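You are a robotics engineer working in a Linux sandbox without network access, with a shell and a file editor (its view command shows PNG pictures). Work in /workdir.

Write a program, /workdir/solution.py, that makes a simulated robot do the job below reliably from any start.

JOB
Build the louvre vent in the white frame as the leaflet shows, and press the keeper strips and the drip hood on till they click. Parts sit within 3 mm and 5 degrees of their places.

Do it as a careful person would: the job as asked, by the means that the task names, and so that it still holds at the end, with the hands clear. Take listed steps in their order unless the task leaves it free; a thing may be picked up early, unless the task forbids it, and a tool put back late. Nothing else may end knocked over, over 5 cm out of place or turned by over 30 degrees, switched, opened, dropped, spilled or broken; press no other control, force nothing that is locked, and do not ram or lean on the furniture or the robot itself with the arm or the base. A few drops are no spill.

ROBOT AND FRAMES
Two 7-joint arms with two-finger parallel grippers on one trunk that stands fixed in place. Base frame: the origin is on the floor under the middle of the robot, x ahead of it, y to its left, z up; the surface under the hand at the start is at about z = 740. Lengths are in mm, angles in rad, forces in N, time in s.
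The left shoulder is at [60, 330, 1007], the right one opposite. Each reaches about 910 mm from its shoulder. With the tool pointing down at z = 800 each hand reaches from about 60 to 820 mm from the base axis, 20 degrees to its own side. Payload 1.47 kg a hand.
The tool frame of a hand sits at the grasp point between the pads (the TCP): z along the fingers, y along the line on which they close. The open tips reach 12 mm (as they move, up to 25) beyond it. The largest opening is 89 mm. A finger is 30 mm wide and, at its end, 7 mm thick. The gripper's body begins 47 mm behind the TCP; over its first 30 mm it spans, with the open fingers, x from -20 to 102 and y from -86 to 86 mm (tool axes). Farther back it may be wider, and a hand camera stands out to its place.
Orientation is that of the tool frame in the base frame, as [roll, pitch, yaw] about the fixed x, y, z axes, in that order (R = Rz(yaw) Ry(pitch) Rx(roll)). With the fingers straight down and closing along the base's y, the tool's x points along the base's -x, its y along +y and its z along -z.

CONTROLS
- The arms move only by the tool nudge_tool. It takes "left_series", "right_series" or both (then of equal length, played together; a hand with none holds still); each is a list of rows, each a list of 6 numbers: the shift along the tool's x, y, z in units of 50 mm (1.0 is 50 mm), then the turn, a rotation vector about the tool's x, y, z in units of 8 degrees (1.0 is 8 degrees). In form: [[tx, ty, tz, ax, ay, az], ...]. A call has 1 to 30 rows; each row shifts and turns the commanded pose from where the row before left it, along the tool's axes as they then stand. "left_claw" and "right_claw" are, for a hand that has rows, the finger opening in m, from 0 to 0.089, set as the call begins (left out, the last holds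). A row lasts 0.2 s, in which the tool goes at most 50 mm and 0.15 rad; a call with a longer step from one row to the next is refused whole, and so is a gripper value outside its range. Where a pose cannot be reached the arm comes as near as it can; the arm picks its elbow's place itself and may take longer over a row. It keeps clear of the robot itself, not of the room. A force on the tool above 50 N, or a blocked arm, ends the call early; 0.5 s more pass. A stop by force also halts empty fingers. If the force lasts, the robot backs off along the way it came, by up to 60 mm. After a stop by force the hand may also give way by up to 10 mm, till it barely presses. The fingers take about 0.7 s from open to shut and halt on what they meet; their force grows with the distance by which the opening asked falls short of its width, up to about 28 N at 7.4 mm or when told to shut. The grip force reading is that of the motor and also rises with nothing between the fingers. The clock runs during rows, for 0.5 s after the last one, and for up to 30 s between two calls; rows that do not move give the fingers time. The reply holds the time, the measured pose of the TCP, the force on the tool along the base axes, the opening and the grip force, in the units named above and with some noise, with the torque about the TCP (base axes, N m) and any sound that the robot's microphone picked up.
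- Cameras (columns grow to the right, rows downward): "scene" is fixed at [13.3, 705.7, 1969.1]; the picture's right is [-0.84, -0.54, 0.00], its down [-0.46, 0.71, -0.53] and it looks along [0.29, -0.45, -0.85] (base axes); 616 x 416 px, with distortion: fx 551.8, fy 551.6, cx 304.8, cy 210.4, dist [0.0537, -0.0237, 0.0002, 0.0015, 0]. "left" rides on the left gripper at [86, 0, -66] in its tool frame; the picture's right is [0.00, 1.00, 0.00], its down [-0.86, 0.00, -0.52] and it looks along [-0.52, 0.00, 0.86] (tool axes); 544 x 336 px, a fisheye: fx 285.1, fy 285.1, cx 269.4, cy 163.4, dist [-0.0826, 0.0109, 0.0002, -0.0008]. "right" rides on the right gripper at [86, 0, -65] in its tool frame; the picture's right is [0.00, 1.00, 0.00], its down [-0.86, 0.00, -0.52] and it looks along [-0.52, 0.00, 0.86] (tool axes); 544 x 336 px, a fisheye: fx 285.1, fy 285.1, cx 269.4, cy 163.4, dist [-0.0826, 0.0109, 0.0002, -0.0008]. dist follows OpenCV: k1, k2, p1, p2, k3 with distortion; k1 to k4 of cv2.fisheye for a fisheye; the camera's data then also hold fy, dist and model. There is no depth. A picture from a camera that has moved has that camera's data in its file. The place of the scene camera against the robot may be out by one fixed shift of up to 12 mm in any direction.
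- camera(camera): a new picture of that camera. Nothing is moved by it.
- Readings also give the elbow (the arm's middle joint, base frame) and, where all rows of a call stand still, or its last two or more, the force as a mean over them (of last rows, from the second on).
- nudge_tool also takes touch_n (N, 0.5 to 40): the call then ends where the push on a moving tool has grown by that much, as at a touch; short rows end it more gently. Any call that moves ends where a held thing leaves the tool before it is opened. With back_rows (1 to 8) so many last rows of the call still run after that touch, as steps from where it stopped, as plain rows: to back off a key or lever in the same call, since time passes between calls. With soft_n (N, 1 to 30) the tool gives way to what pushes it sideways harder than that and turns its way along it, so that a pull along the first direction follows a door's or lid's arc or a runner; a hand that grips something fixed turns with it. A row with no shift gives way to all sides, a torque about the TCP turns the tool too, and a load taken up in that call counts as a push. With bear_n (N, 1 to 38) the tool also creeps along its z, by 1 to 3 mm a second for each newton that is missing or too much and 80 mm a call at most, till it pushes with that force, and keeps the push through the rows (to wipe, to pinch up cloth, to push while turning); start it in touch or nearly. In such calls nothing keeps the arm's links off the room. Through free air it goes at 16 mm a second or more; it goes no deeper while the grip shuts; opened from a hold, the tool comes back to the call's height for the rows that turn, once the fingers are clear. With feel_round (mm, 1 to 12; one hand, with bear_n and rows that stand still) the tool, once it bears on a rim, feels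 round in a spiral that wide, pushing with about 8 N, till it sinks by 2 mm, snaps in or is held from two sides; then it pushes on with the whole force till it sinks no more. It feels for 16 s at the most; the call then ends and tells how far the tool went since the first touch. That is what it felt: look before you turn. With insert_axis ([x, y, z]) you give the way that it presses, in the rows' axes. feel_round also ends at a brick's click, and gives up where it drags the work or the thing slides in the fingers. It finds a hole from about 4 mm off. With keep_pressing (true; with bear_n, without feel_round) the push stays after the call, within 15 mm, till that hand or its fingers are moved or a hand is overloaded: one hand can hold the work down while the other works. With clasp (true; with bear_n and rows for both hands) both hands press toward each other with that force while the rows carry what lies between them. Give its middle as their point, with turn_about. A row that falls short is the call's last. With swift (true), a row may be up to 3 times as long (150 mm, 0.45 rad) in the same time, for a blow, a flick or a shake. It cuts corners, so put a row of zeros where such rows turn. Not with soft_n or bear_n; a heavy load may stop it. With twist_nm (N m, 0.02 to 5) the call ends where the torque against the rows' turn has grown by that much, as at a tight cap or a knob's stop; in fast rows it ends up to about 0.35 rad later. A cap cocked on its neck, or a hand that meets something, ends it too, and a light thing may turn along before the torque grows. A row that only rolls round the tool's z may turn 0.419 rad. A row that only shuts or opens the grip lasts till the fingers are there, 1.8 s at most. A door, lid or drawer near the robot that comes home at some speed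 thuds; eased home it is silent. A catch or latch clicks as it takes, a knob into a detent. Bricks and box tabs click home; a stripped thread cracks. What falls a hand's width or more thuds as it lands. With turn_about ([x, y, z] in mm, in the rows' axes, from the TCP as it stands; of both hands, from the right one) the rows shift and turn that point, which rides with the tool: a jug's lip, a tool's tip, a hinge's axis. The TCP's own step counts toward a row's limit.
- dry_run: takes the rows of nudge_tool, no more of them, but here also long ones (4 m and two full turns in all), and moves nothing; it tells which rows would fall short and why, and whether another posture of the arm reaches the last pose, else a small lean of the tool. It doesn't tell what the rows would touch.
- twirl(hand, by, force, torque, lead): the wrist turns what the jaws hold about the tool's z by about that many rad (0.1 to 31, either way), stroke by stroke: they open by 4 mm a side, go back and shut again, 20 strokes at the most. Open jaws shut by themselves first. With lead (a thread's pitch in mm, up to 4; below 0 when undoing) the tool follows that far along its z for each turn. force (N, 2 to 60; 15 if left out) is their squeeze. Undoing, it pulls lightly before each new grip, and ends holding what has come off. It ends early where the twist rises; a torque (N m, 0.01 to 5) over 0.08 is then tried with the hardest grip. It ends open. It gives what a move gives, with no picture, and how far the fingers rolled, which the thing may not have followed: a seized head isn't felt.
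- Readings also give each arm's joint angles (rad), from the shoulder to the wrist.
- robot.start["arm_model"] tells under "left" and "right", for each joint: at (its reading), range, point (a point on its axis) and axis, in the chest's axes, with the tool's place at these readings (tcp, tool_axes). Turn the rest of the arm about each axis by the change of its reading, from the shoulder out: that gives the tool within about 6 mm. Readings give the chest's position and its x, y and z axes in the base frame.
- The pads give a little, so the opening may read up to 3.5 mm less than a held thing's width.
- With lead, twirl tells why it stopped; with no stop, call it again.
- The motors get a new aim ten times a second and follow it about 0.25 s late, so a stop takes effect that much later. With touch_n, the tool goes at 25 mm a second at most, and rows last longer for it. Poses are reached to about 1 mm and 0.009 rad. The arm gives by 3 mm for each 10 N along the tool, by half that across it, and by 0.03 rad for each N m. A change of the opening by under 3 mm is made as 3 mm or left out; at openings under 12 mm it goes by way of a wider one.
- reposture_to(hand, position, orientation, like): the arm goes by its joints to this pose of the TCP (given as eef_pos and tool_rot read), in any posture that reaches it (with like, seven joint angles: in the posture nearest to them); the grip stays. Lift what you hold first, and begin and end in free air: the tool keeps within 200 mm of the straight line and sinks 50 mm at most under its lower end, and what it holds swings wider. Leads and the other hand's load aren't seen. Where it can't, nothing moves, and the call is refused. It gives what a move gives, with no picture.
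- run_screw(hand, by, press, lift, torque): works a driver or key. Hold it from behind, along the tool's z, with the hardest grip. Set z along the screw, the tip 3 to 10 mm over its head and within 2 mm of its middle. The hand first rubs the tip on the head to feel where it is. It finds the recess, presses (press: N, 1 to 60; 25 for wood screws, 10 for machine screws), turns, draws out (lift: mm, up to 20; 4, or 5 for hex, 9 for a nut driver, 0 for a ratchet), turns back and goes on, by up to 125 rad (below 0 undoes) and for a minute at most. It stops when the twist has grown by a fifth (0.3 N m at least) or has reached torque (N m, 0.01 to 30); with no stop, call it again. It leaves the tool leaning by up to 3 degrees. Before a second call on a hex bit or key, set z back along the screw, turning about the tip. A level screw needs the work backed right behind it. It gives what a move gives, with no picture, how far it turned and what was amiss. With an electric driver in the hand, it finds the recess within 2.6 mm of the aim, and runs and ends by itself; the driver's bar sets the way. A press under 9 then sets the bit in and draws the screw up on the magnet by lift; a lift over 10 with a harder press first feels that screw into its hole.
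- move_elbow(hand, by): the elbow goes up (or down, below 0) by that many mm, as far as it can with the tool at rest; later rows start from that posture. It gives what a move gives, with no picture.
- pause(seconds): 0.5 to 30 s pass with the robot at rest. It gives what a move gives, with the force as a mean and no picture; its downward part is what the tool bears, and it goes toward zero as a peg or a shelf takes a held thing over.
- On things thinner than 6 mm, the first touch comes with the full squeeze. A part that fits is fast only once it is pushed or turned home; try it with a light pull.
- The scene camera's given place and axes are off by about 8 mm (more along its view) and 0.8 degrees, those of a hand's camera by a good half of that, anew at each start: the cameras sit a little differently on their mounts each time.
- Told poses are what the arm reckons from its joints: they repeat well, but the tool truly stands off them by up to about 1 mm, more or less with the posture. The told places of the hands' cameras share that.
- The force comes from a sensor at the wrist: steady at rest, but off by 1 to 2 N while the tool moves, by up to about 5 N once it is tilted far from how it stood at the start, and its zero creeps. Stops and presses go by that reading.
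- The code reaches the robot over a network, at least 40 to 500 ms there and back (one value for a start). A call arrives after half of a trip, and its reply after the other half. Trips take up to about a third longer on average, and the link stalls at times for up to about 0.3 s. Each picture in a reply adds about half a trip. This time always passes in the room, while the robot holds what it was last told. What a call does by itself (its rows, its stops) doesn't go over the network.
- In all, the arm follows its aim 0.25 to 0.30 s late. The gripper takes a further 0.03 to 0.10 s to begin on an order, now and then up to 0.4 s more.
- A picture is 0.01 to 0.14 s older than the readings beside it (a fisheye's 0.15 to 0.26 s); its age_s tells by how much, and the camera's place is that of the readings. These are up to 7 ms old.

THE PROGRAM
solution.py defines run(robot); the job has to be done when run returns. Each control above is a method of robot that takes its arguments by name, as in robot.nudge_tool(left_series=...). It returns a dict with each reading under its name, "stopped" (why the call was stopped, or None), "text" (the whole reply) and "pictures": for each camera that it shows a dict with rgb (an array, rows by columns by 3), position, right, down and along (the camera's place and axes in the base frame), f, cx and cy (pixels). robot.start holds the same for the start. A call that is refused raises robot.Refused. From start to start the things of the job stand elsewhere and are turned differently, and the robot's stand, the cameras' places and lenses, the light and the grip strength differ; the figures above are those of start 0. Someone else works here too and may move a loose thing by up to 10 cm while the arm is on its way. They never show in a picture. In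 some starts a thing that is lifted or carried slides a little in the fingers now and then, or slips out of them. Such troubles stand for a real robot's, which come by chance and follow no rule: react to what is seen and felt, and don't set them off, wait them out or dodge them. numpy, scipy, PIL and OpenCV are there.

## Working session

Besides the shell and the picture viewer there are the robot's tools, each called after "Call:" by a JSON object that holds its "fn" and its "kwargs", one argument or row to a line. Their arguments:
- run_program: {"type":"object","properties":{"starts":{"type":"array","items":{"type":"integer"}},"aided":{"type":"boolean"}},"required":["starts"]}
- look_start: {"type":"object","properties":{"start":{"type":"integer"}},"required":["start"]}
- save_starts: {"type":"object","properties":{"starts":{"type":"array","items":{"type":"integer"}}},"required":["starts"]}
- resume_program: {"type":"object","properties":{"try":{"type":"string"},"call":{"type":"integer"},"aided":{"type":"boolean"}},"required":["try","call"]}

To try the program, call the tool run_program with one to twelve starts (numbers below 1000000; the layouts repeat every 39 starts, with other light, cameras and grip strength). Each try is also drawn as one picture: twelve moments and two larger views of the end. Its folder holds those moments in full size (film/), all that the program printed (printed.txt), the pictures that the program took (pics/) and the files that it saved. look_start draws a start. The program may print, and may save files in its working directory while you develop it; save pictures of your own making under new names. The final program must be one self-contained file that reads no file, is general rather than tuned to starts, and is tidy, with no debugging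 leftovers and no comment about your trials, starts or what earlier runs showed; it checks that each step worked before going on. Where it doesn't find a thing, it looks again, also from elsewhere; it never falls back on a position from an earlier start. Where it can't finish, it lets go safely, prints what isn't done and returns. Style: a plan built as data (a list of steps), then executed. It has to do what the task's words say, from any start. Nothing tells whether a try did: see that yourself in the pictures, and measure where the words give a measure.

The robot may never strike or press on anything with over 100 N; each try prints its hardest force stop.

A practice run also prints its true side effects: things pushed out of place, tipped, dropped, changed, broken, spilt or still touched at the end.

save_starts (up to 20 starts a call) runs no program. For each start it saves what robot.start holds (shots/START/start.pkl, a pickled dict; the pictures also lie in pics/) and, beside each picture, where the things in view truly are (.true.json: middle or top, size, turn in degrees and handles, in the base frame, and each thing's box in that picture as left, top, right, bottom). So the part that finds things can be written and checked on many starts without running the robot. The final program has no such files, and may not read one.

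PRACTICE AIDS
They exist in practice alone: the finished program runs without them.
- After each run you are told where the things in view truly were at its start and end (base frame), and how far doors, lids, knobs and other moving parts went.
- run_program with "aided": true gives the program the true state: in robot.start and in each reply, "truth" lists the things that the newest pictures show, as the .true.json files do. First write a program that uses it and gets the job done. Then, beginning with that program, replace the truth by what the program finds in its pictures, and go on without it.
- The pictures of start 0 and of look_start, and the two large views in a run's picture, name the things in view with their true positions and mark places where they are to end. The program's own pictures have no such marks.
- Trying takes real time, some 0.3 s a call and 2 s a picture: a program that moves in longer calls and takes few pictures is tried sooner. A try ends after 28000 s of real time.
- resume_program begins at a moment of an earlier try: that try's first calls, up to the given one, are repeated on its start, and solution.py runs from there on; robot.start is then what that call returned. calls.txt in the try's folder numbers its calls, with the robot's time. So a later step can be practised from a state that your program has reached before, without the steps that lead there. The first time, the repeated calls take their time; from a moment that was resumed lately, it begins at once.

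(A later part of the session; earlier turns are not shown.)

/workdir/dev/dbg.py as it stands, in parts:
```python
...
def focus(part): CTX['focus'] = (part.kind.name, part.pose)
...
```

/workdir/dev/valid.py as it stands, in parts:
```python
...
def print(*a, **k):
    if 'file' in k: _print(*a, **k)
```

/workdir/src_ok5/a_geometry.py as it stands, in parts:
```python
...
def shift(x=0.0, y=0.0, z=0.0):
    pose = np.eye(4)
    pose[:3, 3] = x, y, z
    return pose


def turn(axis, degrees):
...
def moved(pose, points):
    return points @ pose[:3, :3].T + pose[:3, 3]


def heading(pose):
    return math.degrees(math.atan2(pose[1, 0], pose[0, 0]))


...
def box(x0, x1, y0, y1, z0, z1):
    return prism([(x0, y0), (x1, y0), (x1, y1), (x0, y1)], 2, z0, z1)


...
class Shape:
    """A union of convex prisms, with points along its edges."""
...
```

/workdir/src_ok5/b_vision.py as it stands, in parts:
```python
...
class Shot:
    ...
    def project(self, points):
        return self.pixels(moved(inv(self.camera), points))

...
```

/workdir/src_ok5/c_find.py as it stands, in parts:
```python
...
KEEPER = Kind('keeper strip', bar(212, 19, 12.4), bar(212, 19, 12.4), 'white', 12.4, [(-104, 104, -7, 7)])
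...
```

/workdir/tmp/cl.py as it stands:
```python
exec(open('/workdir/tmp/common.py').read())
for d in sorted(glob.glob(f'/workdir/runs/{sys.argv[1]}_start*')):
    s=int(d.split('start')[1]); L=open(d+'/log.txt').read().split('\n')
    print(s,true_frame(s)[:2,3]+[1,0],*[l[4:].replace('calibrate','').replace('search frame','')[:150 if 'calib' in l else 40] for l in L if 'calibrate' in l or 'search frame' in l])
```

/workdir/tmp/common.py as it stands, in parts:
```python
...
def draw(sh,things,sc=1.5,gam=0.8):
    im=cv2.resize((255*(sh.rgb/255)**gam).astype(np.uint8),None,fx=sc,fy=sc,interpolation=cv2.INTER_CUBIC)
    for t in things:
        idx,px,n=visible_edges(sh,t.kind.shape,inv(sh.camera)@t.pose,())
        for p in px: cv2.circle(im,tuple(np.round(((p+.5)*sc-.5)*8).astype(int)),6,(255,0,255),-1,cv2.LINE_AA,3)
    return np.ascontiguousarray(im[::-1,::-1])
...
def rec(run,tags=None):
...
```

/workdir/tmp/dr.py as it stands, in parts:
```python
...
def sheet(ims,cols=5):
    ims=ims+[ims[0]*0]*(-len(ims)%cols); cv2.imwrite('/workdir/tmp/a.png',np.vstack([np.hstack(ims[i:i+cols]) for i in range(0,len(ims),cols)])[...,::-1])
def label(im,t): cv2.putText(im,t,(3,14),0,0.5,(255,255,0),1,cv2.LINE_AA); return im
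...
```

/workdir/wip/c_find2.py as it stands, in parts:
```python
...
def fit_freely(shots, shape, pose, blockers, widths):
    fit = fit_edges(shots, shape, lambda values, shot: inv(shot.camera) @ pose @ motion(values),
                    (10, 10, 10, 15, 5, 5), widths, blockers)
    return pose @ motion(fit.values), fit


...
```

```bash
cd /workdir; grep -n "TROUBLE\|STOP\|heard.*\(thud\|fall\|land\)" runs/047_*/log.txt | cut -c1-200; grep -v "   at " runs/047_start158/log.txt | tail -70 | cut -c1-200
```

```text
runs/047_start158/log.txt:78:294     STOP stopped in row 4 (left hand): the held thing left the tool; the commanded pose is now the measured one
runs/047_start158/log.txt:79:294    TROUBLE in pick_up the left hand was stopped: stopped in row 4 (left hand): the held thing left the tool; the commanded pose is now the measured one
runs/047_start158/log.txt:102:377     STOP stopped in row 4 (left hand): the held thing left the tool; the commanded pose is now the measured one
runs/047_start158/log.txt:103:377    TROUBLE in pick_up the left hand was stopped: stopped in row 4 (left hand): the held thing left the tool; the commanded pose is now the measured one
runs/047_start158/log.txt:115:444    TROUBLE in approach no slat is to be found within reach
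runs/047_start158/log.txt:122:490    TROUBLE in approach no slat is to be found within reach
runs/047_start158/log.txt:129:534    TROUBLE in approach no slat is to be found within reach
runs/047_start158/log.txt:136:579    TROUBLE in approach no slat is to be found within reach
runs/047_start158/log.txt:143:624    TROUBLE in approach no slat is to be found within reach
runs/047_start158/log.txt:150:669    TROUBLE in approach no slat is to be found within reach
runs/047_start158/log.txt:157:715    TROUBLE in approach no slat is to be found within reach
runs/047_start163/log.txt:58:236    TROUBLE in build_in the comb does not go in
runs/047_start174/log.txt:23:123     STOP stopped in row 5 (right hand): the held thing left the tool; the commanded pose is now the measured one
runs/047_start174/log.txt:24:123    TROUBLE in pick_up the right hand was stopped: stopped in row 5 (right hand): the held thing left the tool; the commanded pose is now the measured one
runs/047_start175/log.txt:117:475     STOP stopped in row 23 (right hand): the held thing left the tool; the commanded pose is now the measured one
runs/047_start194/log.txt:57:231    TROUBLE in build_in the comb does not go in
runs/047_start194/log.txt:58:234     STOP stopped in row 30 (right hand): the held thing left the tool; the commanded pose is now the measured one
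runs/047_start194/log.txt:59:234    TROUBLE in descend the right hand was stopped: stopped in row 30 (right hand): the held thing left the tool; the commanded pose is now the measured one
326     other posture [ 0.83  0.03 -0.21  2.45 -1.18  0.36  0.11] [ 0.7   0.04 -0.08  2.44 -1.18  0.36  0.12]
329   stroke 0 N short -9.9 [95. -4. 49.]
334   stroke 0 N short -9.9 [-95.  -4.  49.]
339   stroke 0 N short -0.2 [ 0.  0. 38.]
339 == slide slat 6 into its slots t 697.4
339  plan (380.9 205.4 744.8|90.0) left grasp(0 0 43|lean -0 -0|yaw 180) lean 0 1.2s
344  confirm True [-0.4  -0.46  0.   -0.  ] sup [0.75 0.57 0.53 0.47 0.37 0.58 0.58] 0.80 106
351  picked gap 2.7 grip 24.9
357  lead_in -> None [-1.12  0.16  0.98] F [-0.2 -0.6 -0.9]
365   stroke 0 N short -0.0 [ 0.  0. 38.]
365 == start the last slat in its slots by the near wall and let it slide home t 746.9
365  plan (561.2 205.3 744.8|90.0) left grasp(0 0 48|lean -0 -0|yaw 180) lean 0 0.9s
370  confirm True [-0.57 -0.12  0.    0.  ] sup [0.93 0.57 0.56 0.34 0.49 0.84 0.68] 0.92 106
377     STOP stopped in row 4 (left hand): the held thing left the tool; the commanded pose is now the measured one
377    TROUBLE in pick_up the left hand was stopped: stopped in row 4 (left hand): the held thing left the tool; the commanded pose is now the measured one
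378 == start the last slat in its slots by the near wall and let it slide home t 769.6
378  plan (561.3 204.7 744.8|90.0) left grasp(0 0 48|lean -0 -0|yaw 180) lean 0 0.8s
382  confirm False [-38.01 -13.28   0.     0.81] sup [0.15 0.17 0.44 0.43 0.45 0.2  0.43] 0.12 106
392 search slat 3 0.7s 0.19(367.9 161.9 744.8|89.9) 0.18(564.5 163.7 744.8|90.6)
392  plan (367.9 161.9 744.8|89.9) left grasp(0 0 48|lean -0 -0|yaw 180) lean 0 1.1s
396  confirm False [  3.45 -10.97   0.     0.24] sup [0.11 0.13 0.13 0.13 0.3  0.11 0.16] 0.08 106
436 search slat 12 2.3s 0.37(504.3 559.6 744.8|2.8) 0.31(283.2 243.5 744.8|90.3) 0.27(320.0 224.7 744.8|90.1)
436  plan (504.3 559.6 744.8|2.8) left grasp(0 0 48|lean 0 -0|yaw -0) lean 0 0.5s
440  confirm False [  2.4  -10.09   0.    -2.96] sup [0.12 0.11 0.23 0.12 0.3  0.13 0.15] 0.16 106
440  plan (283.2 243.5 744.8|90.3) right grasp(0 0 48|lean 0 -0|yaw -0) lean 0 1.1s
444  confirm False [ 26.55 -12.44   0.    -1.15] sup [0.17 0.17 0.18 0.17 0.27 0.18 0.17] 0.16 106
444    TROUBLE in approach no slat is to be found within reach
444 == start the last slat in its slots by the near wall and let it slide home t 899.3
482 search slat 12 2.3s 0.31(289.7 -311.0 744.8|90.1) 0.28(287.7 207.6 744.8|88.2) 0.28(283.0 -439.0 744.8|86.1)
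482  plan (289.7 -311.0 744.8|90.1) left grasp(0 0 48|lean -0 -0|yaw 180) lean 0 0.9s
486  confirm False [  1.87 -14.23   0.     4.07] sup [0.15 0.14 0.14 0.16 0.2  0.14 0.13] 0.12 106
486  plan (287.7 207.6 744.8|88.2) right grasp(0 0 48|lean 0 -0|yaw -0) lean 0 1.0s
490  confirm False [ 31.24 -13.04   0.    -1.14] sup [0.2  0.19 0.24 0.17 0.32 0.19 0.2 ] 0.14 106
490    TROUBLE in approach no slat is to be found within reach
490 == start the last slat in its slots by the near wall and let it slide home t 1000.2
528 search slat 12 2.3s 0.43(287.7 219.9 744.8|88.4) 0.29(283.5 -435.7 744.8|86.1) 0.22(318.5 145.4 744.8|88.8)
528  plan (287.7 219.9 744.8|88.4) right grasp(0 0 48|lean 0 -0|yaw -0) lean 0 1.0s
531  confirm False [ 31.78 -12.71   0.     0.38] sup [0.16 0.16 0.23 0.16 0.29 0.17 0.21] 0.16 106
531  plan (283.5 -435.7 744.8|86.1) right grasp(-3 0 51|lean -15 -0|yaw 180) lean 0 0.6s
534  confirm False [ 8.1  -6.96  0.   -6.22] sup [0.15 0.22 0.15 0.18 0.23 0.17 0.23] 0.14 106
534    TROUBLE in approach no slat is to be found within reach
534 == start the last slat in its slots by the near wall and let it slide home t 1092.1
572 search slat 12 2.2s 0.53(287.3 257.4 744.8|88.9) 0.30(501.2 560.2 744.8|3.9) 0.26(285.7 -440.8 744.8|86.6)
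572  plan (287.3 257.4 744.8|88.9) right grasp(0 0 48|lean 0 -0|yaw -0) lean 0 1.0s
575  confirm False [ 25.39 -13.87   0.     0.35] sup [0.2  0.16 0.24 0.19 0.32 0.18 0.21] 0.14 106
575  plan (501.2 560.2 744.8|3.9) left grasp(0 0 48|lean 0 -0|yaw -0) lean 0 0.5s
579  confirm False [  3.17 -10.6    0.    -3.92] sup [0.11 0.12 0.14 0.09 0.3  0.12 0.21] 0.11 106
579    TROUBLE in approach no slat is to be found within reach
579 == start the last slat in its slots by the near wall and let it slide home t 1183.8
618 search slat 12 2.9s 0.24(314.6 -398.9 744.8|87.6) 0.23(284.6 281.1 744.8|87.8) 0.18(327.0 -315.0 744.8|90.0)
618  plan (314.6 -398.9 744.8|87.6) right grasp(-3 0 51|lean -15 -0|yaw 180) lean 0 0.8s
621  confirm False [ 26.33 -15.34   0.    -0.01] sup [0.16 0.15 0.16 0.2  0.26 0.19 0.21] 0.19 106
621  plan (284.6 281.1 744.8|87.8) right grasp(0 0 48|lean 0 -0|yaw -0) lean 0 1.2s
624  confirm False [ 12.14 -12.67   0.    -1.09] sup [0.17 0.19 0.28 0.21 0.29 0.17 0.18] 0.17 106
624    TROUBLE in approach no slat is to be found within reach
624 == start the last slat in its slots by the near wall and let it slide home t 1276.2
662 search slat 12 2.9s 0.29(285.9 -438.8 744.8|86.6) 0.28(291.5 -339.2 744.8|89.5) 0.27(321.5 -405.0 744.8|88.3)
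662  plan (285.9 -438.8 744.8|86.6) right grasp(-3 0 51|lean -15 -0|yaw 180) lean 0 0.8s
665  confirm False [  6.17  -1.43   0.   -10.44] sup [0.18 0.18 0.15 0.15 0.22 0.19 0.24] 0.13 106
665  plan (291.5 -339.2 744.8|89.5) left grasp(3 -0 51|lean 15 -0|yaw -0) lean 0 1.0s
669  confirm False [-55.04 -21.08   0.     8.96] sup [0.21 0.13 0.16 0.14 0.16 0.16 0.13] 0.11 106
669    TROUBLE in approach no slat is to be found within reach
669 == start the last slat in its slots by the near wall and let it slide home t 1374.5
708 search slat 12 3.0s 0.49(290.5 208.6 744.8|89.8) 0.32(500.5 559.6 744.8|1.5) 0.21(315.7 -401.3 744.8|88.0)
708  plan (290.5 208.6 744.8|89.8) right grasp(0 0 48|lean 0 -0|yaw -0) lean 0 1.3s
711  confirm False [ 35.36 -12.92   0.    -1.17] sup [0.18 0.17 0.27 0.19 0.37 0.18 0.27] 0.14 106
711  plan (500.5 559.6 744.8|1.5) left grasp(0 0 48|lean 0 -0|yaw -0) lean 0 0.7s
715  confirm False [  4.65 -10.45   0.    -1.49] sup [0.12 0.13 0.26 0.09 0.28 0.11 0.24] 0.13 106
715    TROUBLE in approach no slat is to be found within reach
716 end: cpu 113 wall 812
```

View /workdir/runs/047_start158/film.png

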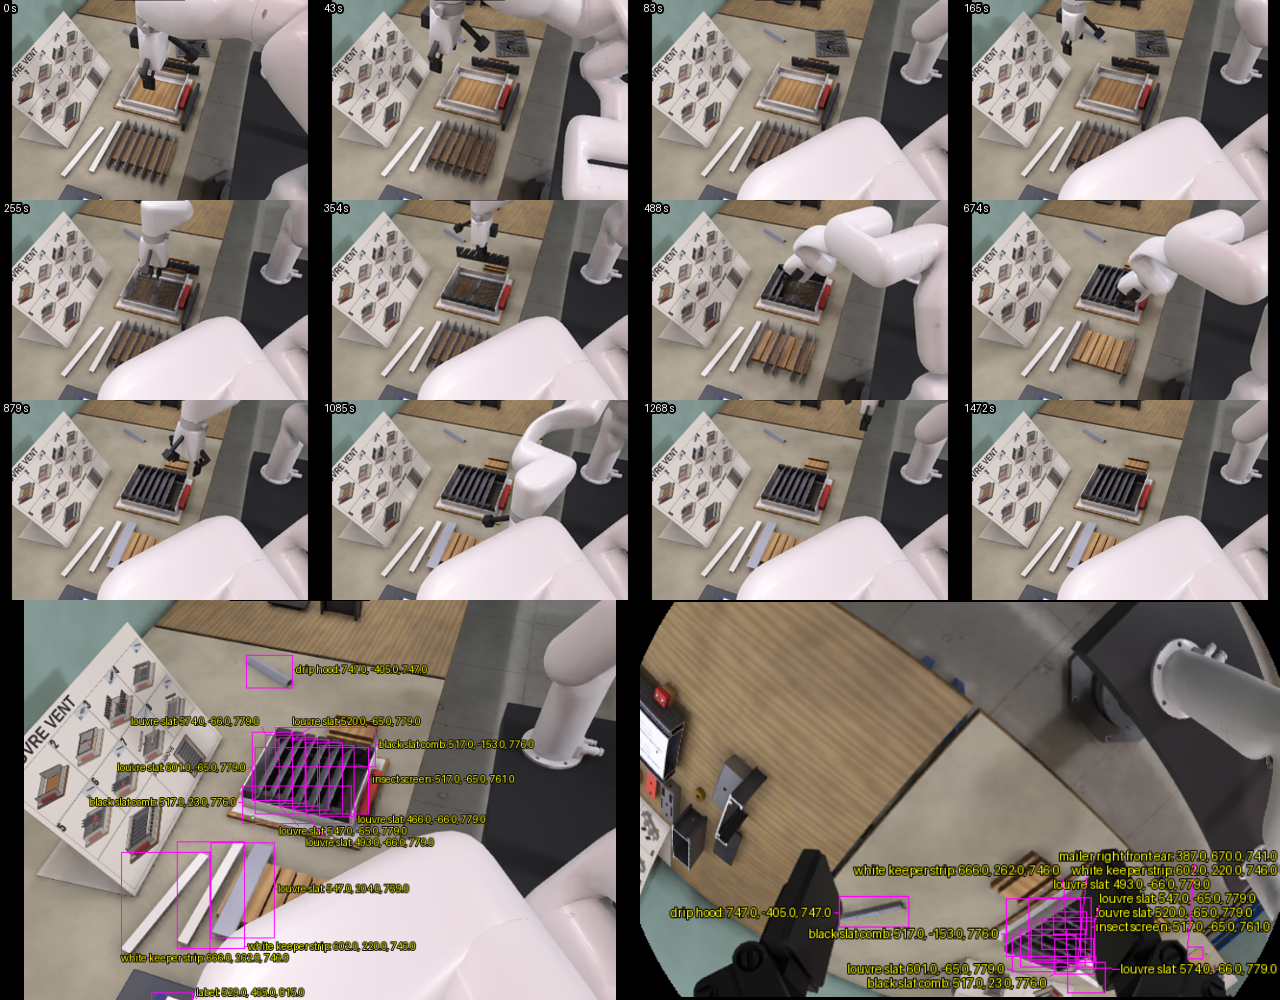

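```bash
cd /workdir; cp wip/c_find2.py src/; cat > tmp/k1.py <<'E'
exec(open('tmp/dr.py').read())
ims=[]
for run,n0 in (('045_start151',390),('045_start136',465)):
    S=[s for s in rec(run) if s.n>=n0]
    print(run,[(s.n,s.tag) for s in S][:40])
S=[s for s in rec('045_start151') if s.n>=390]
for s in S[:6]:
    ims.append(label(draw(s,[],1.2,1.6),f'{s.n} {s.tag}'))
sheet(ims,2)
E
python3 tmp/k1.py; grep -v "   at " runs/047_start163/log.txt | sed -n 8,45p | cut -c1-200
```

```text
045_start151 [(390, 'look_over'), (393, 'approach'), (396, 'approach'), (399, 'approach'), (403, 'look_over'), (417, 'look_over'), (528, 'look_over'), (638, 'look_over'), (746, 'look_over'), (860, 'look_over'), (971, 'look_over'), (1083, 'look_over')]
045_start136 [(465, 'look_over'), (468, 'look_over'), (478, 'look_over'), (481, 'look_over'), (491, 'look_over'), (501, 'look_over'), (504, 'look_over'), (514, 'look_over'), (524, 'look_over')]
 85 search keeper strip 26 1.9s 0.61(869.1 324.0 739.7|28.1) 0.58(716.3 246.7 739.7|85.5)
 85 search drip hood 26 3.3s 0.37(864.8 -236.4 739.7|179.1) 0.19(625.1 529.2 739.7|-91.0)
 85 search slat 26 6.5s 0.85(541.2 253.6 744.7|89.7) 0.85(481.1 253.7 744.7|89.8) 0.83(511.3 254.0 744.7|89.7) 0.78(571.2 253.5 744.7|89.7) 0.73(601.2 253.4 744.7|89.8) 0.68(631.3 253.5 744.7|89.9) 0.
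 85 == lay the insect screen into the frame t 157.8
 85  plan (674.6 -447.6 739.7|102.5) right grasp(0 0 30|lean -0 -0|yaw -90) lean 0 0.2s
 88  confirm True [-0.92  0.35  0.   -0.  ] sup [0.77 0.7  0.53 0.55 0.53 0.52 0.51] 0.74 375
 95  picked gap 4.0 grip 26.2
103  lead_in -> None [-0.74  0.44  0.16] F [ 0.  -0.7  0. ]
111   stroke 0 N short -1.1 [ 0.  0. 17.]
111 == stand a comb along the left wall t 225.2
111  plan (579.5 -178.2 743.7|-0.2) right grasp(-3 0 57|lean -15 0|yaw -0) lean 0 1.1s
116  confirm True [ 0.99  2.3   0.   -0.  ] sup [0.67 0.66 0.66 0.42 0.34 0.35 0.35] 0.81 329
123  picked gap 12.0 grip 27.7
126  measure load [ 1.06 -0.43  2.63  0.48 -1.27 -0.42] sup [0.7  0.69 0.8 ] gap 12.0
136  lead_in -> None [1.96 0.51 2.57] F [-1.7 -0.7  3.1]
144   stroke 0 N short -1.1 [ 2.   0.  46.9]
144 == stand a comb along the right wall t 276.0
144  plan (579.0 -230.5 743.7|-0.1) right grasp(0 0 54|lean 0 -0|yaw -0) lean 0 1.0s
149  confirm True [ 2.75  2.94  0.   -0.  ] sup [0.66 0.67 0.62 0.33 0.31 0.34 0.34] 0.82 321
156  picked gap 12.0 grip 28.0
159  measure load [ 0.08 -0.39  3.19  0.42 -0.56 -0.29] sup [0.82 0.64 0.65] gap 12.0
165  lead_in -> 440.27182133854166 [ 0.39 -0.09 44.78] F [ 0.8 -0.6  2.9]
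169  measure load [-0.3  -0.58  3.11  0.55  0.15 -0.15] sup [0.8  0.8  0.59] gap 12.0
179  lead_in -> -99.90677380431771 [ 1.16 -0.16  3.26] F [ 0.  -0.7  0.5]
183  measure load [-0.24 -0.65  3.15  0.54  0.03 -0.16] sup [0.84 0.84 0.69] gap 12.0
195  lead_in -> -140.36717111490105 [ 1.43 -1.09  3.5 ] F [ 1.1 -2.  -2.1]
199  measure load [-0.18 -0.71  3.19  0.47 -0.05 -0.14] sup [0.82 0.82 0.56] gap 12.0
210  lead_in -> 10.322469239669289 [ 0.14  0.62 40.26] F [-0.5 -0.5 -0.9]
214  measure load [-1.18 -0.73  3.61  0.57  3.88 -0.02] sup [0.8  0.79 0.67] gap 12.0
220  lead_in -> 420.3181158992813 [ 0.37  0.07 45.16] F [-0.3 -0.9  2.2]
224  measure load [-2.68 -0.73  3.14  0.49  4.21 -0.13] sup [0.79 0.79 0.59] gap 12.0
234  lead_in -> -229.53673585550257 [1.36 0.39 3.88] F [ 2.3 -0.1  0. ]
236    TROUBLE in build_in the comb does not go in
242 == stand a comb along the right wall t 418.9
242  plan (581.8 -227.5 743.7|-0.1) right grasp(0 0 54|lean 0 -0|yaw -0) lean 0 1.0s
247  confirm True [ 0.54 -0.1   0.   -0.  ] sup [0.68 0.41 0.7  0.34 0.31 0.31 0.36] 0.84 321
254  picked gap 12.0 grip 28.0
257  measure load [ 0.27 -0.41  3.22  0.46 -0.55 -0.31] sup [0.81 0.65 0.7 ] gap 12.0
```

View /workdir/tmp/a.png

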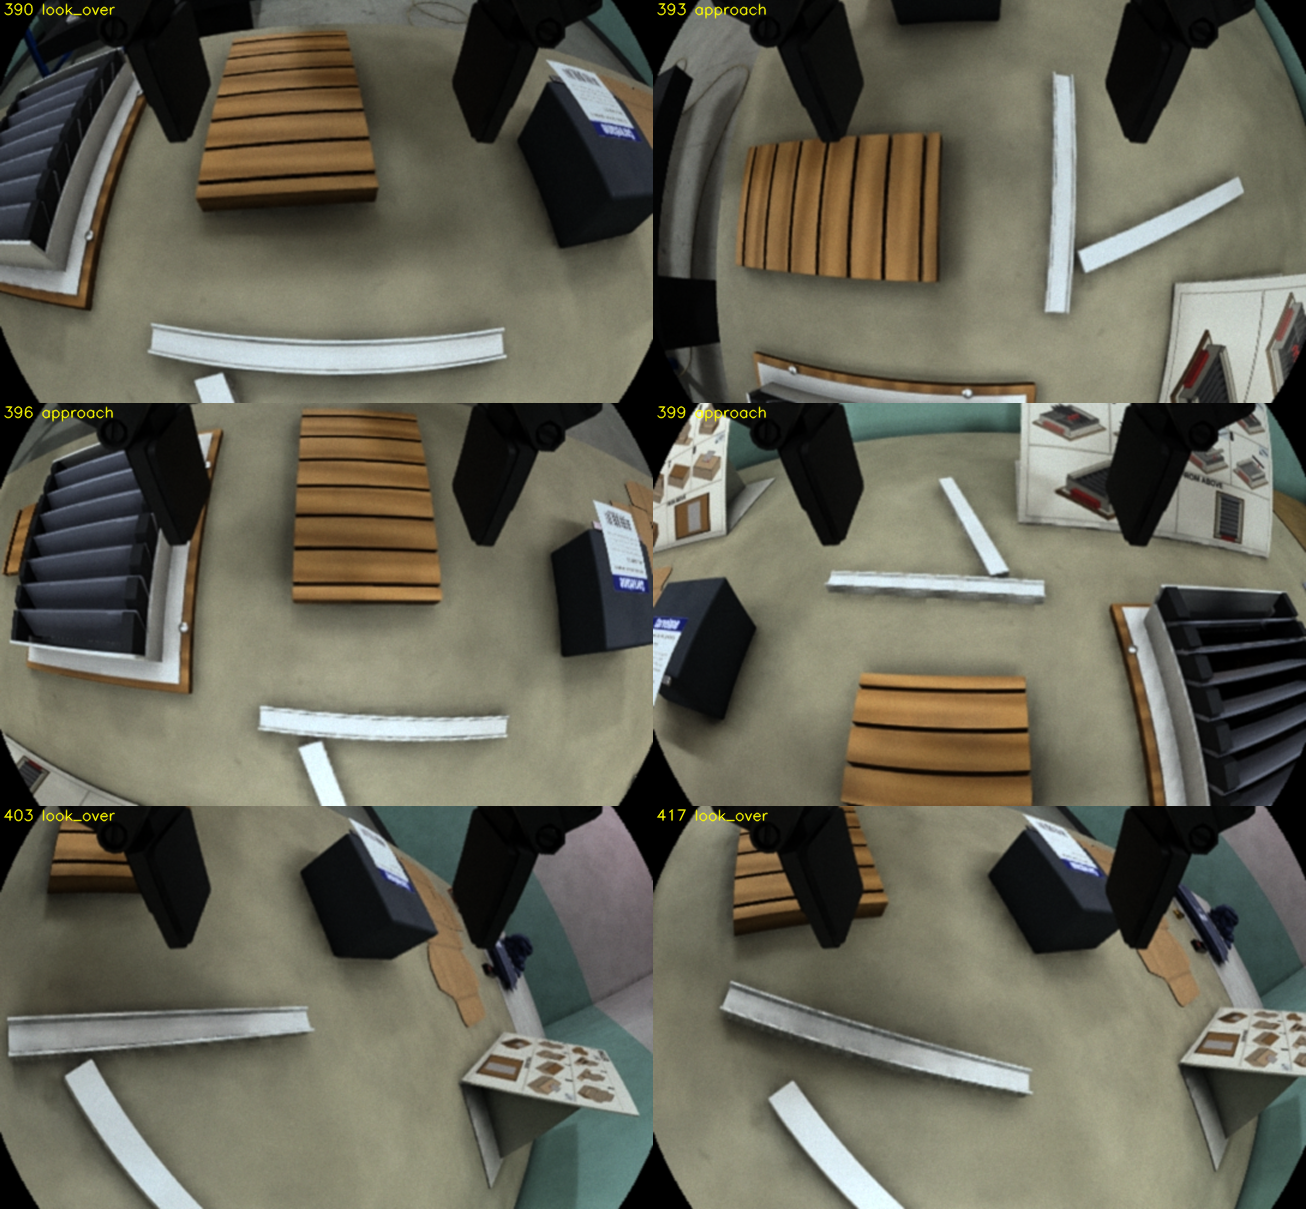

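```bash
cd /workdir; for d in runs/047_* runs/045_*; do grep -v "   at " $d/log.txt | awk '/== /{c=($0~/comb along/)} c&&/measure|lead_in|stroke/{printf "%s |", substr($0,5,95)} c&&/stroke/{print ""}' | sed 's/sup \[[^]]*\]//g; s/measure load//g; s/  */ /g; s/F \[[^]]*\]//g; s/gap 1[0-9.]*//g' | cut -c1-330; done
```

```text
 [ 0.73 0.05 0.02 -0.06 -0.51 -0.11]  | lead_in -> None [0.26 0.48 1.04]  | stroke 0 N short 0.4 [ 2. 0. 46.9] |
 [ 0.41 0.05 0.43 -0.04 -0.4 -0.05]  | lead_in -> None [ 0.24 -0.04 1.54]  | stroke 0 N short 0.4 [ 2. 0. 46.9] |
 [ 1.06 -0.43 2.63 0.48 -1.27 -0.42]  | lead_in -> None [1.96 0.51 2.57]  | stroke 0 N short -1.1 [ 2. 0. 46.9] |
 [ 0.08 -0.39 3.19 0.42 -0.56 -0.29]  | lead_in -> 440.27182133854166 [ 0.39 -0.09 44.78]  | [-0.3 -0.58 3.11 0.55 0.15 -0.15]  | lead_in -> -99.90677380431771 [ 1.16 -0.16 3.26]  | [-0.24 -0.65 3.15 0.54 0.03 -0.16]  | lead_in -> -140.36717111490105 [ 1.43 -1.09 3.5 ]  | [-0.18 -0.71 3.19 0.47 -0.05 -0.14]  | lead_in -> 10.3224
 [ 1.41 -0.03 0.73 0.07 0.33 -0.06]  | lead_in -> None [0.94 0.77 1.97]  | stroke 0 N short 0.2 [ 2. 0. 46.9] |
 [ 0.78 0. 0.45 0.01 -0.75 0.07]  | lead_in -> None [ 0.07 -0.32 1.31]  | stroke 0 N short 0.3 [ 2. 0. 46.9] |
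 [ 1.22 -0. 0.94 0.03 -0.83 -0.18]  | lead_in -> None [0.24 0.68 0.98]  | stroke 0 N short 0.2 [ 2. 0. 46.9] |
 [ 0.14 0.05 0.72 -0.03 -0.03 -0.16]  | lead_in -> None [ 0.18 -0.16 0.78]  | stroke 0 N short 0.0 [ 2. -0. 46.9] |
 [ 0.84 -0.04 -0.06 0.06 -0.68 -0.06]  | lead_in -> None [0.4 0.48 1.59]  | stroke 0 N short 0.2 [ 2. 0. 46.9] |
 [ 1.44 -0. 0.17 -0.01 -0.91 0.1 ]  | lead_in -> None [ 1.17 -0.27 2.53]  | stroke 0 N short 0.2 [ 2. 0. 46.9] |
 [-0.74 0.03 0.34 0.06 0.02 -0.14]  | lead_in -> None [0.7 0.19 1.4 ]  | stroke 0 N short 0.3 [ 2. 0. 46.9] |
 [-0.25 0.04 0.42 -0.11 -0.13 -0.01]  | lead_in -> None [ 0.37 -0.18 1.71]  | stroke 0 N short 0.1 [ 2. 0. 46.9] |
 [ 0.32 -0.02 0.71 0.05 -0.56 -0.09]  | lead_in -> None [0.48 0.21 0.72]  | stroke 0 N short 0.4 [ 2. 0. 46.9] |
 [ 0.79 0.02 -0.32 0.09 -0.67 0.06]  | lead_in -> None [ 0.43 -0.57 1.31]  | stroke 0 N short 0.1 [ 2. 0. 46.9] |
 STOP stopped in row 5 (right hand): the held thing left the tool; the commanded pose is now | TROUBLE in pick_up the right hand was stopped: stopped in row 5 (right hand): the held thing | [ 0.66 -0.03 -5.12 -0.02 -0.19 0.03]  | lead_in -> None [0.23 0.24 1.88]  | stroke 0 N short 0.5 [ 2. -0. 46.9] |
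 [ 0.17 0.07 1.7 -0.11 -0.17 0.01]  | lead_in -> None [0.08 0.29 1.18]  | stroke 0 N short 0.3 [ 2. 0. 46.9] |
 [-0.03 0.13 0.3 -0.08 -0.43 -0.02]  | lead_in -> None [0.78 0.06 0.72]  | stroke 0 N short 0.3 [ 2. 0. 46.9] |
 [ 1.21 0.07 0.64 -0.11 -0.71 0.24]  | lead_in -> None [ 0.4 -0.79 1.97]  | stroke 0 N short 0.2 [ 2. 0. 46.9] |
 [ 0.61 0.06 0.44 -0.08 -0.5 0.05]  | lead_in -> None [0.28 0.01 0.81]  | stroke 0 N short -0.1 [ 2. -0. 46.9] |
 [ 1.81 0.07 0.83 -0.16 0.42 0.05]  | lead_in -> None [ 1.03 -0.22 1.54]  | stroke 0 N short 0.1 [ 2. 0. 46.9] |
 [ 0.18 0.02 0.3 -0.18 0.61 -0.05]  | lead_in -> None [0.68 0.26 1.23]  | stroke 0 N short 0.2 [ 2. 0. 46.9] |
 [ 0.62 0.11 0.38 -0.01 0.47 -0.06]  | lead_in -> None [ 0.63 -0.34 1.19]  | stroke 0 N short 0.5 [ 2. 0. 46.9] |
 [1.57 0.02 0.37 0.04 0.34 0.06]  | lead_in -> None [ 0.68 -0.1 1.16]  | stroke 0 N short 0.3 [ 2. 0. 46.9] |
 [-2.35 0.07 -2.9 -0.08 3.49 -0.12]  | lead_in -> -49.95909349756169 [ 0.48 0.46 36.37]  | [-2.02 0.11 0.74 -0.15 2.61 -0.17]  | lead_in -> -29.986352132145203 [ 0.96 0.33 40.23]  | [-2.13 0.09 0.35 -0.15 2.45 -0.18]  | lead_in -> 89.97267643844584 [ 0.89 0.33 40.03]  | [-1.99 0.15 -0.39 -0.21 1.81 -0.26]  | lead_in -> -29.99997
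 [ 1.12 0.23 0.75 0.1 -0.73 0.17]  | lead_in -> None [0.27 0.32 1.79]  | stroke 0 N short 0.3 [ 2. 0. 46.9] |
 [ 0.27 0.11 0.54 0.01 -0.55 0.25]  | lead_in -> None [ 0.21 -0.6 1.9 ]  | stroke 0 N short 0.0 [ 2. 0. 46.9] |
 [ 0.41 0.19 0.74 0.11 -0.19 -0.09]  | lead_in -> None [0.28 0.29 0.88]  | stroke 0 N short 0.2 [ 2. 0. 46.9] |
 [ 1.87 0.08 0.62 0.07 0.06 -0.03]  | lead_in -> None [ 0.95 -0.17 0.77]  | stroke 0 N short 0.3 [ 2. -0. 46.9] |
 [ 1.32 0.01 -1.03 -0.01 -1.39 -0.1 ]  | lead_in -> None [0.57 0.49 2.22]  | stroke 0 N short 0.1 [ 2. -0. 46.9] |
 [ 0.97 0.01 0.07 -0.02 -0.6 -0.09]  | lead_in -> None [ 0.15 -0.04 1.64]  | stroke 0 N short 0.3 [ 2. -0. 46.9] |
 [ 1.17 0.14 0.83 -0.02 -0.31 0.1 ]  | lead_in -> None [1.27 0.29 1.07]  | stroke 0 N short 0.1 [ 2. 0. 46.9] |
 [0.7 0.25 0.75 0.05 0.12 0.11]  | lead_in -> None [ 1.31 -0.08 1.1 ]  | stroke 0 N short 0.0 [ 2. 0. 46.9] |
 [-0.04 0.09 0.46 -0.01 0.06 -0.1 ]  | lead_in -> None [-0.32 0.31 1.14]  | stroke 0 N short 0.4 [ 2. 0. 46.9] |
 [ 0.6 0.08 1.07 0. 0. -0.03]  | lead_in -> None [-0.16 -0.38 0.97]  | stroke 0 N short 0.5 [ 2. -0. 46.9] |
 [ 0.77 0.11 0.58 -0. -0.84 0.08]  | lead_in -> None [0.6 0.16 2.57]  | stroke 0 N short 0.3 [ 2. 0. 46.9] |
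 [ 0.7 0.17 0.12 0.12 -0.17 -0.07]  | lead_in -> None [ 0.95 -0.34 0.82]  | stroke 0 N short 0.4 [ 2. 0. 46.9] |
 [ 1.95 0.07 0.97 -0.02 -0.13 0.01]  | lead_in -> None [1.31 1.01 3.11]  | stroke 0 N short 0.3 [ 2. 0. 46.9] |
 [ 1.67 0.11 0.33 0.01 -0.07 -0.1 ]  | lead_in -> None [ 1.03 -0.16 2.39]  | stroke 0 N short 0.5 [ 2. 0. 46.9] |
 [ 0.45 0.04 0.98 -0.01 -0.52 0.05]  | lead_in -> None [0.29 0.49 0.91]  | stroke 0 N short 0.3 [ 2. -0. 46.9] |
 [ 0.95 0.01 0.71 0. -0.63 -0.15]  | lead_in -> None [ 0.46 -0.39 1.78]  | stroke 0 N short 0.1 [ 2. 0. 46.9] |
 [ 0.84 -0.03 0.74 -0.04 0.37 0.16]  | lead_in -> None [0.96 0.11 1.26]  | stroke 0 N short 0.2 [ 2. 0. 46.9] |
 [ 0.88 0.09 -0.59 0.02 -0.73 0.03]  | lead_in -> None [ 1.49 -0.69 0.72]  | stroke 0 N short 0.2 [ 2. 0. 46.9] |
 [-0.16 0.08 1.05 0.01 -0.11 -0.04]  | lead_in -> None [-0.14 0.79 1.49]  | stroke 0 N short 0.2 [ 2. 0. 46.9] |
 [ 0.19 0.11 0.9 -0.03 -0.26 0.1 ]  | lead_in -> None [-0.1 -0.61 0.78]  | stroke 0 N short 0.4 [ 2. 0. 46.9] |
 STOP stopped in row 4 (left hand): the held thing left the tool; the commanded pose is now | TROUBLE in pick_up the left hand was stopped: stopped in row 4 (left hand): the held thing l | [ 0.69 -0.01 -0.1 0.05 -0.37 0.2 ]  | lead_in -> None [0.89 0.36 0.7 ]  | stroke 0 N short 0.1 [ 2. 0. 46.9] |
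 [ 0.82 0.07 0.3 0. -0.5 -0.01]  | lead_in -> None [ 0.04 -0.84 1.09]  | stroke 0 N short 0.3 [ 2. -0. 46.9] |
```

```bash
cd /workdir; cat > tmp/k2.py <<'E'
exec(open('tmp/dr.py').read())
S=[s for s in rec('045_start151') if 390<=s.n<=403]
P=S[-1].focus.pose; print(P[:3,3],heading(P))
def chan(w,back,W=19,H=12.4): return Shape([box(-106,106,-W/2,W/2,H-back,H)]+[box(-106,106,s*(W/2-w),s*W/2,0,H-back) for s in (1,-1)],4)
P0=P@shift(z=12.4)@turn('x',180)
for nm,sh,p in [('bar',KEEPER.shape,P)]+[(f'w{w} b{b}',chan(w,b),P0) for w in (1.5,2,2.5,3) for b in (1.5,2,3,4,6,9)]+[('upright',chan(2,3),P)]:
    q,f=fit_freely(S,sh,p,[],(3,2,1,0.7,0.7)); print(nm,'%.3f'%f.support,f.count,f.values)
E
python3 tmp/k2.py
```

```text
[774.76 225.85 739.74] 85.30260049492712
bar 0.848 855 [ 0.1   0.08  0.39 -0.85 -0.06  0.05]
w1.5 b1.5 0.768 1644 [-0.72 -0.29  0.06 -0.68 -0.11 -0.08]
w1.5 b2 0.743 1646 [-0.79 -0.29 -0.01  0.58  0.   -0.05]
w1.5 b3 0.753 1656 [-0.71 -0.3  -0.03  2.27 -0.07 -0.07]
w1.5 b4 0.724 1656 [ 0.18  0.   -1.12  0.11  1.01  0.22]
w1.5 b6 0.770 1640 [ 0.41 -0.16 -0.65 -2.76  0.04 -0.05]
w1.5 b9 0.764 1654 [-0.46 -0.43  0.51  1.8  -0.01 -0.05]
w2 b1.5 0.773 1642 [-0.71 -0.12 -0.79  0.25  0.05 -0.06]
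w2 b2 0.772 1642 [-0.69 -0.12 -0.76  0.27  0.05 -0.05]
w2 b3 0.749 1601 [-0.49 -0.07 -0.95  2.66 -0.08 -0.04]
w2 b4 0.768 1658 [-0.39 -0.08 -0.86  3.1  -0.09 -0.05]
w2 b6 0.803 1638 [ 0.08 -0.11 -0.71  0.85  0.26  0.04]
w2 b9 0.745 1651 [-0.45 -0.18 -0.15  2.68 -0.04 -0.07]
w2.5 b1.5 0.744 1633 [-0.78 -0.36 -0.69 -1.86  0.12 -0.1 ]
w2.5 b2 0.750 1633 [-0.73 -0.36 -0.66 -1.39  0.12 -0.11]
w2.5 b3 0.746 1645 [-0.48 -0.36 -0.69 -1.15  0.14 -0.11]
w2.5 b4 0.752 1645 [-0.23 -0.36 -0.67 -0.96  0.17 -0.09]
w2.5 b6 0.787 1627 [-0.01 -0.31 -0.77 -0.23  0.23 -0.05]
w2.5 b9 0.794 1638 [-0.34 -0.29 -0.22 -0.31  0.01 -0.06]
w3 b1.5 0.704 1652 [-0.61 -0.11 -0.15 -3.08  0.07 -0.06]
w3 b2 0.704 1652 [-0.6  -0.1  -0.13 -3.3   0.08 -0.06]
w3 b3 0.697 1663 [-0.54 -0.1  -0.15 -3.26  0.08 -0.06]
w3 b4 0.696 1663 [-0.49 -0.15 -0.28 -2.11  0.08 -0.06]
w3 b6 0.758 1645 [-0.36 -0.25 -0.49 -0.94  0.15 -0.1 ]
w3 b9 0.819 1656 [-0.39 -0.25 -0.33 -0.17  0.01 -0.06]
upright 0.850 855 [ 0.11  0.08  0.39 -0.84 -0.06  0.05]
```

```bash
cd /workdir; python3 tmp/cl.py 047 2>&1 | cut -c1-200; grep "calibrate" runs/047_*/log.txt | cut -c1-260; cat > tmp/k3.py <<'E'
exec(open('tmp/dr.py').read())
ims=[]
def zoom(sh,p,r=30,sc=5):
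    c=sh.project(p); im=cv2.getRectSubPix((255*(sh.rgb/255)**1.8).astype(np.uint8),(2*r,2*r),tuple(map(float,c)))
    return np.ascontiguousarray(cv2.resize(im,None,fx=sc,fy=sc,interpolation=cv2.INTER_CUBIC)[::-1,::-1])
for run,a,b in (('045_start151',390,417),('045_start136',465,481)):
    S=[s for s in rec(run) if a<=s.n<=b]; P=S[-1].focus.pose if '136' in run else S[-2].focus.pose
    for s in S:
        for e in (1,-1): ims.append(label(zoom(s,moved(P,np.array([100.*e,0,6]))),f'{s.n}'))
sheet(ims,4)
E
python3 tmp/k3.py
```

```text
158 [516. -65.]  8 1.5s 0.55(509.3 -64.8 740.0|-0.2) 0.1  (516.0 -65.0 739.8|-0.0) sup [0.4  0.86 0.86 0.86 0.86 0.86 0.88] [ 0.12 -0.07 -0.01 -0.03 -0.07  0.04 -0.  ] [-0.03 -0.    0.01 -0.02  0.07 -
163 [616. -15.]  8 2.4s 0.57(615.2 -15.4 740.0|0.2) 0.28  (615.0 -16.9 739.7|-0.3) sup [0.43 0.71 0.68 0.68 0.72 0.68 0.76] [-0.12  0.18 -0.06 -0.06  0.02  0.24 -0.  ] [ 0.09  0.08  0.06 -0.09  0.03  
166 [516. -15.]  8 1.6s 0.60(512.8 -15.3 740.0|-0.1) 0.1  (516.2 -15.2 740.0|-0.1) sup [0.41 0.86 0.86 0.86 0.86 0.86 0.88] [ 0.    0.03  0.04 -0.05 -0.   -0.02 -0.  ] [-0.04 -0.02  0.02  0.01 -0.    
167 [466.  85.]  8 1.3s 0.46(468.6 76.0 740.0|0.0) 0.11(  (466.1 84.8 740.0|-0.1) sup [0.33 0.84 0.84 0.84 0.84 0.84 0.85] [ 0.01  0.   -0.02 -0.03 -0.04  0.01  0.  ] [ 0.02  0.05 -0.03 -0.08 -0.01  0
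169 [516. -65.]  8 1.4s 0.50(515.2 -66.8 740.0|-0.9) 0.1  (516.0 -65.4 740.1|-0.0) sup [0.39 0.85 0.85 0.85 0.85 0.85 0.87] [-0.08 -0.06  0.07  0.05 -0.03 -0.01  0.  ] [-0.1  -0.05 -0.01  0.09  0.05 -
170 [466. 135.]  8 1.6s 0.44(465.7 132.8 740.0|-0.2) 0.1  (466.2 135.0 740.1|-0.1) sup [0.38 0.86 0.86 0.86 0.86 0.85 0.87] [ 0.04  0.01 -0.04 -0.03 -0.02  0.02  0.  ] [-0.09  0.    0.04 -0.02  0.04  
171 [516.  85.]  8 1.3s 0.57(511.6 80.5 740.0|-0.0) 0.16  (516.1 85.4 739.9|0.0) sup [0.37 0.85 0.85 0.85 0.85 0.85 0.86] [-0.04  0.06  0.02 -0.02 -0.02 -0.04 -0.  ] [-0.03  0.   -0.01 -0.01 -0.03  0.
174 [566.  35.]  8 1.7s 0.69(562.8 32.2 740.0|-0.4) 0.36  (565.6 34.9 739.6|0.0) sup [0.44 0.88 0.88 0.88 0.88 0.88 0.89] [ 0.05  0.04 -0.02 -0.01 -0.01  0.02 -0.  ] [ 0.01  0.06  0.06  0.06 -0.02 -0.
175 [616.  35.]  8 2.6s 0.54(612.0 36.0 740.0|-0.4) 0.27  (616.0 35.0 739.7|0.0) sup [0.49 0.84 0.84 0.84 0.83 0.84 0.9 ] [-0.03  0.04  0.03 -0.01 -0.03 -0.15 -0.  ] [ 0.01  0.05  0.    0.01 -0.05  0.
188 [666. 135.]  8 2.6s 0.77(665.6 138.4 740.0|-0.0) 0.3  (665.9 134.6 739.8|-0.1) sup [0.63 0.89 0.89 0.89 0.89 0.88 0.91] [-0.05 -0.05 -0.02  0.03  0.02  0.04 -0.  ] [ 0.    0.06  0.05 -0.12 -0.   -
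190 [616. -65.]  8 2.2s 0.59(613.2 -73.3 740.0|0.7) 0.29  (616.2 -64.8 740.1|0.0) sup [0.35 0.84 0.84 0.84 0.84 0.84 0.89] [ 0.01 -0.   -0.01 -0.05 -0.02  0.   -0.  ] [-0.04 -0.1   0.03  0.07 -0.08  0
194 [666.  35.]  8 2.4s 0.48(661.6 29.3 740.0|-0.3) 0.20  (665.8 34.7 739.7|-0.1) sup [0.34 0.82 0.82 0.83 0.8  0.81 0.87] [-0.02  0.01  0.03  0.1   0.02  0.06  0.  ] [-0.   -0.01  0.03  0.02 -0.06 -0
runs/047_start158/log.txt: 64 calibrate (516.0 -65.0 739.8|-0.0) sup [0.4  0.86 0.86 0.86 0.86 0.86 0.88] [ 0.12 -0.07 -0.01 -0.03 -0.07  0.04 -0.  ] [-0.03 -0.    0.01 -0.02  0.07 -0.04 -0.  ] 20s
runs/047_start163/log.txt: 64 calibrate (615.0 -16.9 739.7|-0.3) sup [0.43 0.71 0.68 0.68 0.72 0.68 0.76] [-0.12  0.18 -0.06 -0.06  0.02  0.24 -0.  ] [ 0.09  0.08  0.06 -0.09  0.03  0.02 -0.  ] 21s
runs/047_start166/log.txt: 64 calibrate (516.2 -15.2 740.0|-0.1) sup [0.41 0.86 0.86 0.86 0.86 0.86 0.88] [ 0.    0.03  0.04 -0.05 -0.   -0.02 -0.  ] [-0.04 -0.02  0.02  0.01 -0.    0.01 -0.  ] 20s
runs/047_start167/log.txt: 64 calibrate (466.1 84.8 740.0|-0.1) sup [0.33 0.84 0.84 0.84 0.84 0.84 0.85] [ 0.01  0.   -0.02 -0.03 -0.04  0.01  0.  ] [ 0.02  0.05 -0.03 -0.08 -0.01  0.01 -0.  ] 20s
runs/047_start169/log.txt: 64 calibrate (516.0 -65.4 740.1|-0.0) sup [0.39 0.85 0.85 0.85 0.85 0.85 0.87] [-0.08 -0.06  0.07  0.05 -0.03 -0.01  0.  ] [-0.1  -0.05 -0.01  0.09  0.05 -0.03 -0.  ] 20s
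runs/047_start170/log.txt: 65 calibrate (466.2 135.0 740.1|-0.1) sup [0.38 0.86 0.86 0.86 0.86 0.85 0.87] [ 0.04  0.01 -0.04 -0.03 -0.02  0.02  0.  ] [-0.09  0.    0.04 -0.02  0.04  0.01 -0.  ] 20s
runs/047_start171/log.txt: 64 calibrate (516.1 85.4 739.9|0.0) sup [0.37 0.85 0.85 0.85 0.85 0.85 0.86] [-0.04  0.06  0.02 -0.02 -0.02 -0.04 -0.  ] [-0.03  0.   -0.01 -0.01 -0.03  0.01  0.  ] 20s
runs/047_start174/log.txt: 64 calibrate (565.6 34.9 739.6|0.0) sup [0.44 0.88 0.88 0.88 0.88 0.88 0.89] [ 0.05  0.04 -0.02 -0.01 -0.01  0.02 -0.  ] [ 0.01  0.06  0.06  0.06 -0.02 -0.02  0.  ] 20s
runs/047_start175/log.txt: 64 calibrate (616.0 35.0 739.7|0.0) sup [0.49 0.84 0.84 0.84 0.83 0.84 0.9 ] [-0.03  0.04  0.03 -0.01 -0.03 -0.15 -0.  ] [ 0.01  0.05  0.    0.01 -0.05  0.03  0.  ] 21s
runs/047_start188/log.txt: 64 calibrate (665.9 134.6 739.8|-0.1) sup [0.63 0.89 0.89 0.89 0.89 0.88 0.91] [-0.05 -0.05 -0.02  0.03  0.02  0.04 -0.  ] [ 0.    0.06  0.05 -0.12 -0.   -0.03  0.  ] 20s
runs/047_start190/log.txt: 64 calibrate (616.2 -64.8 740.1|0.0) sup [0.35 0.84 0.84 0.84 0.84 0.84 0.89] [ 0.01 -0.   -0.01 -0.05 -0.02  0.   -0.  ] [-0.04 -0.1   0.03  0.07 -0.08  0.04 -0.  ] 21s
runs/047_start194/log.txt: 64 calibrate (665.8 34.7 739.7|-0.1) sup [0.34 0.82 0.82 0.83 0.8  0.81 0.87] [-0.02  0.01  0.03  0.1   0.02  0.06  0.  ] [-0.   -0.01  0.03  0.02 -0.06 -0.02  0.  ] 20s
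```

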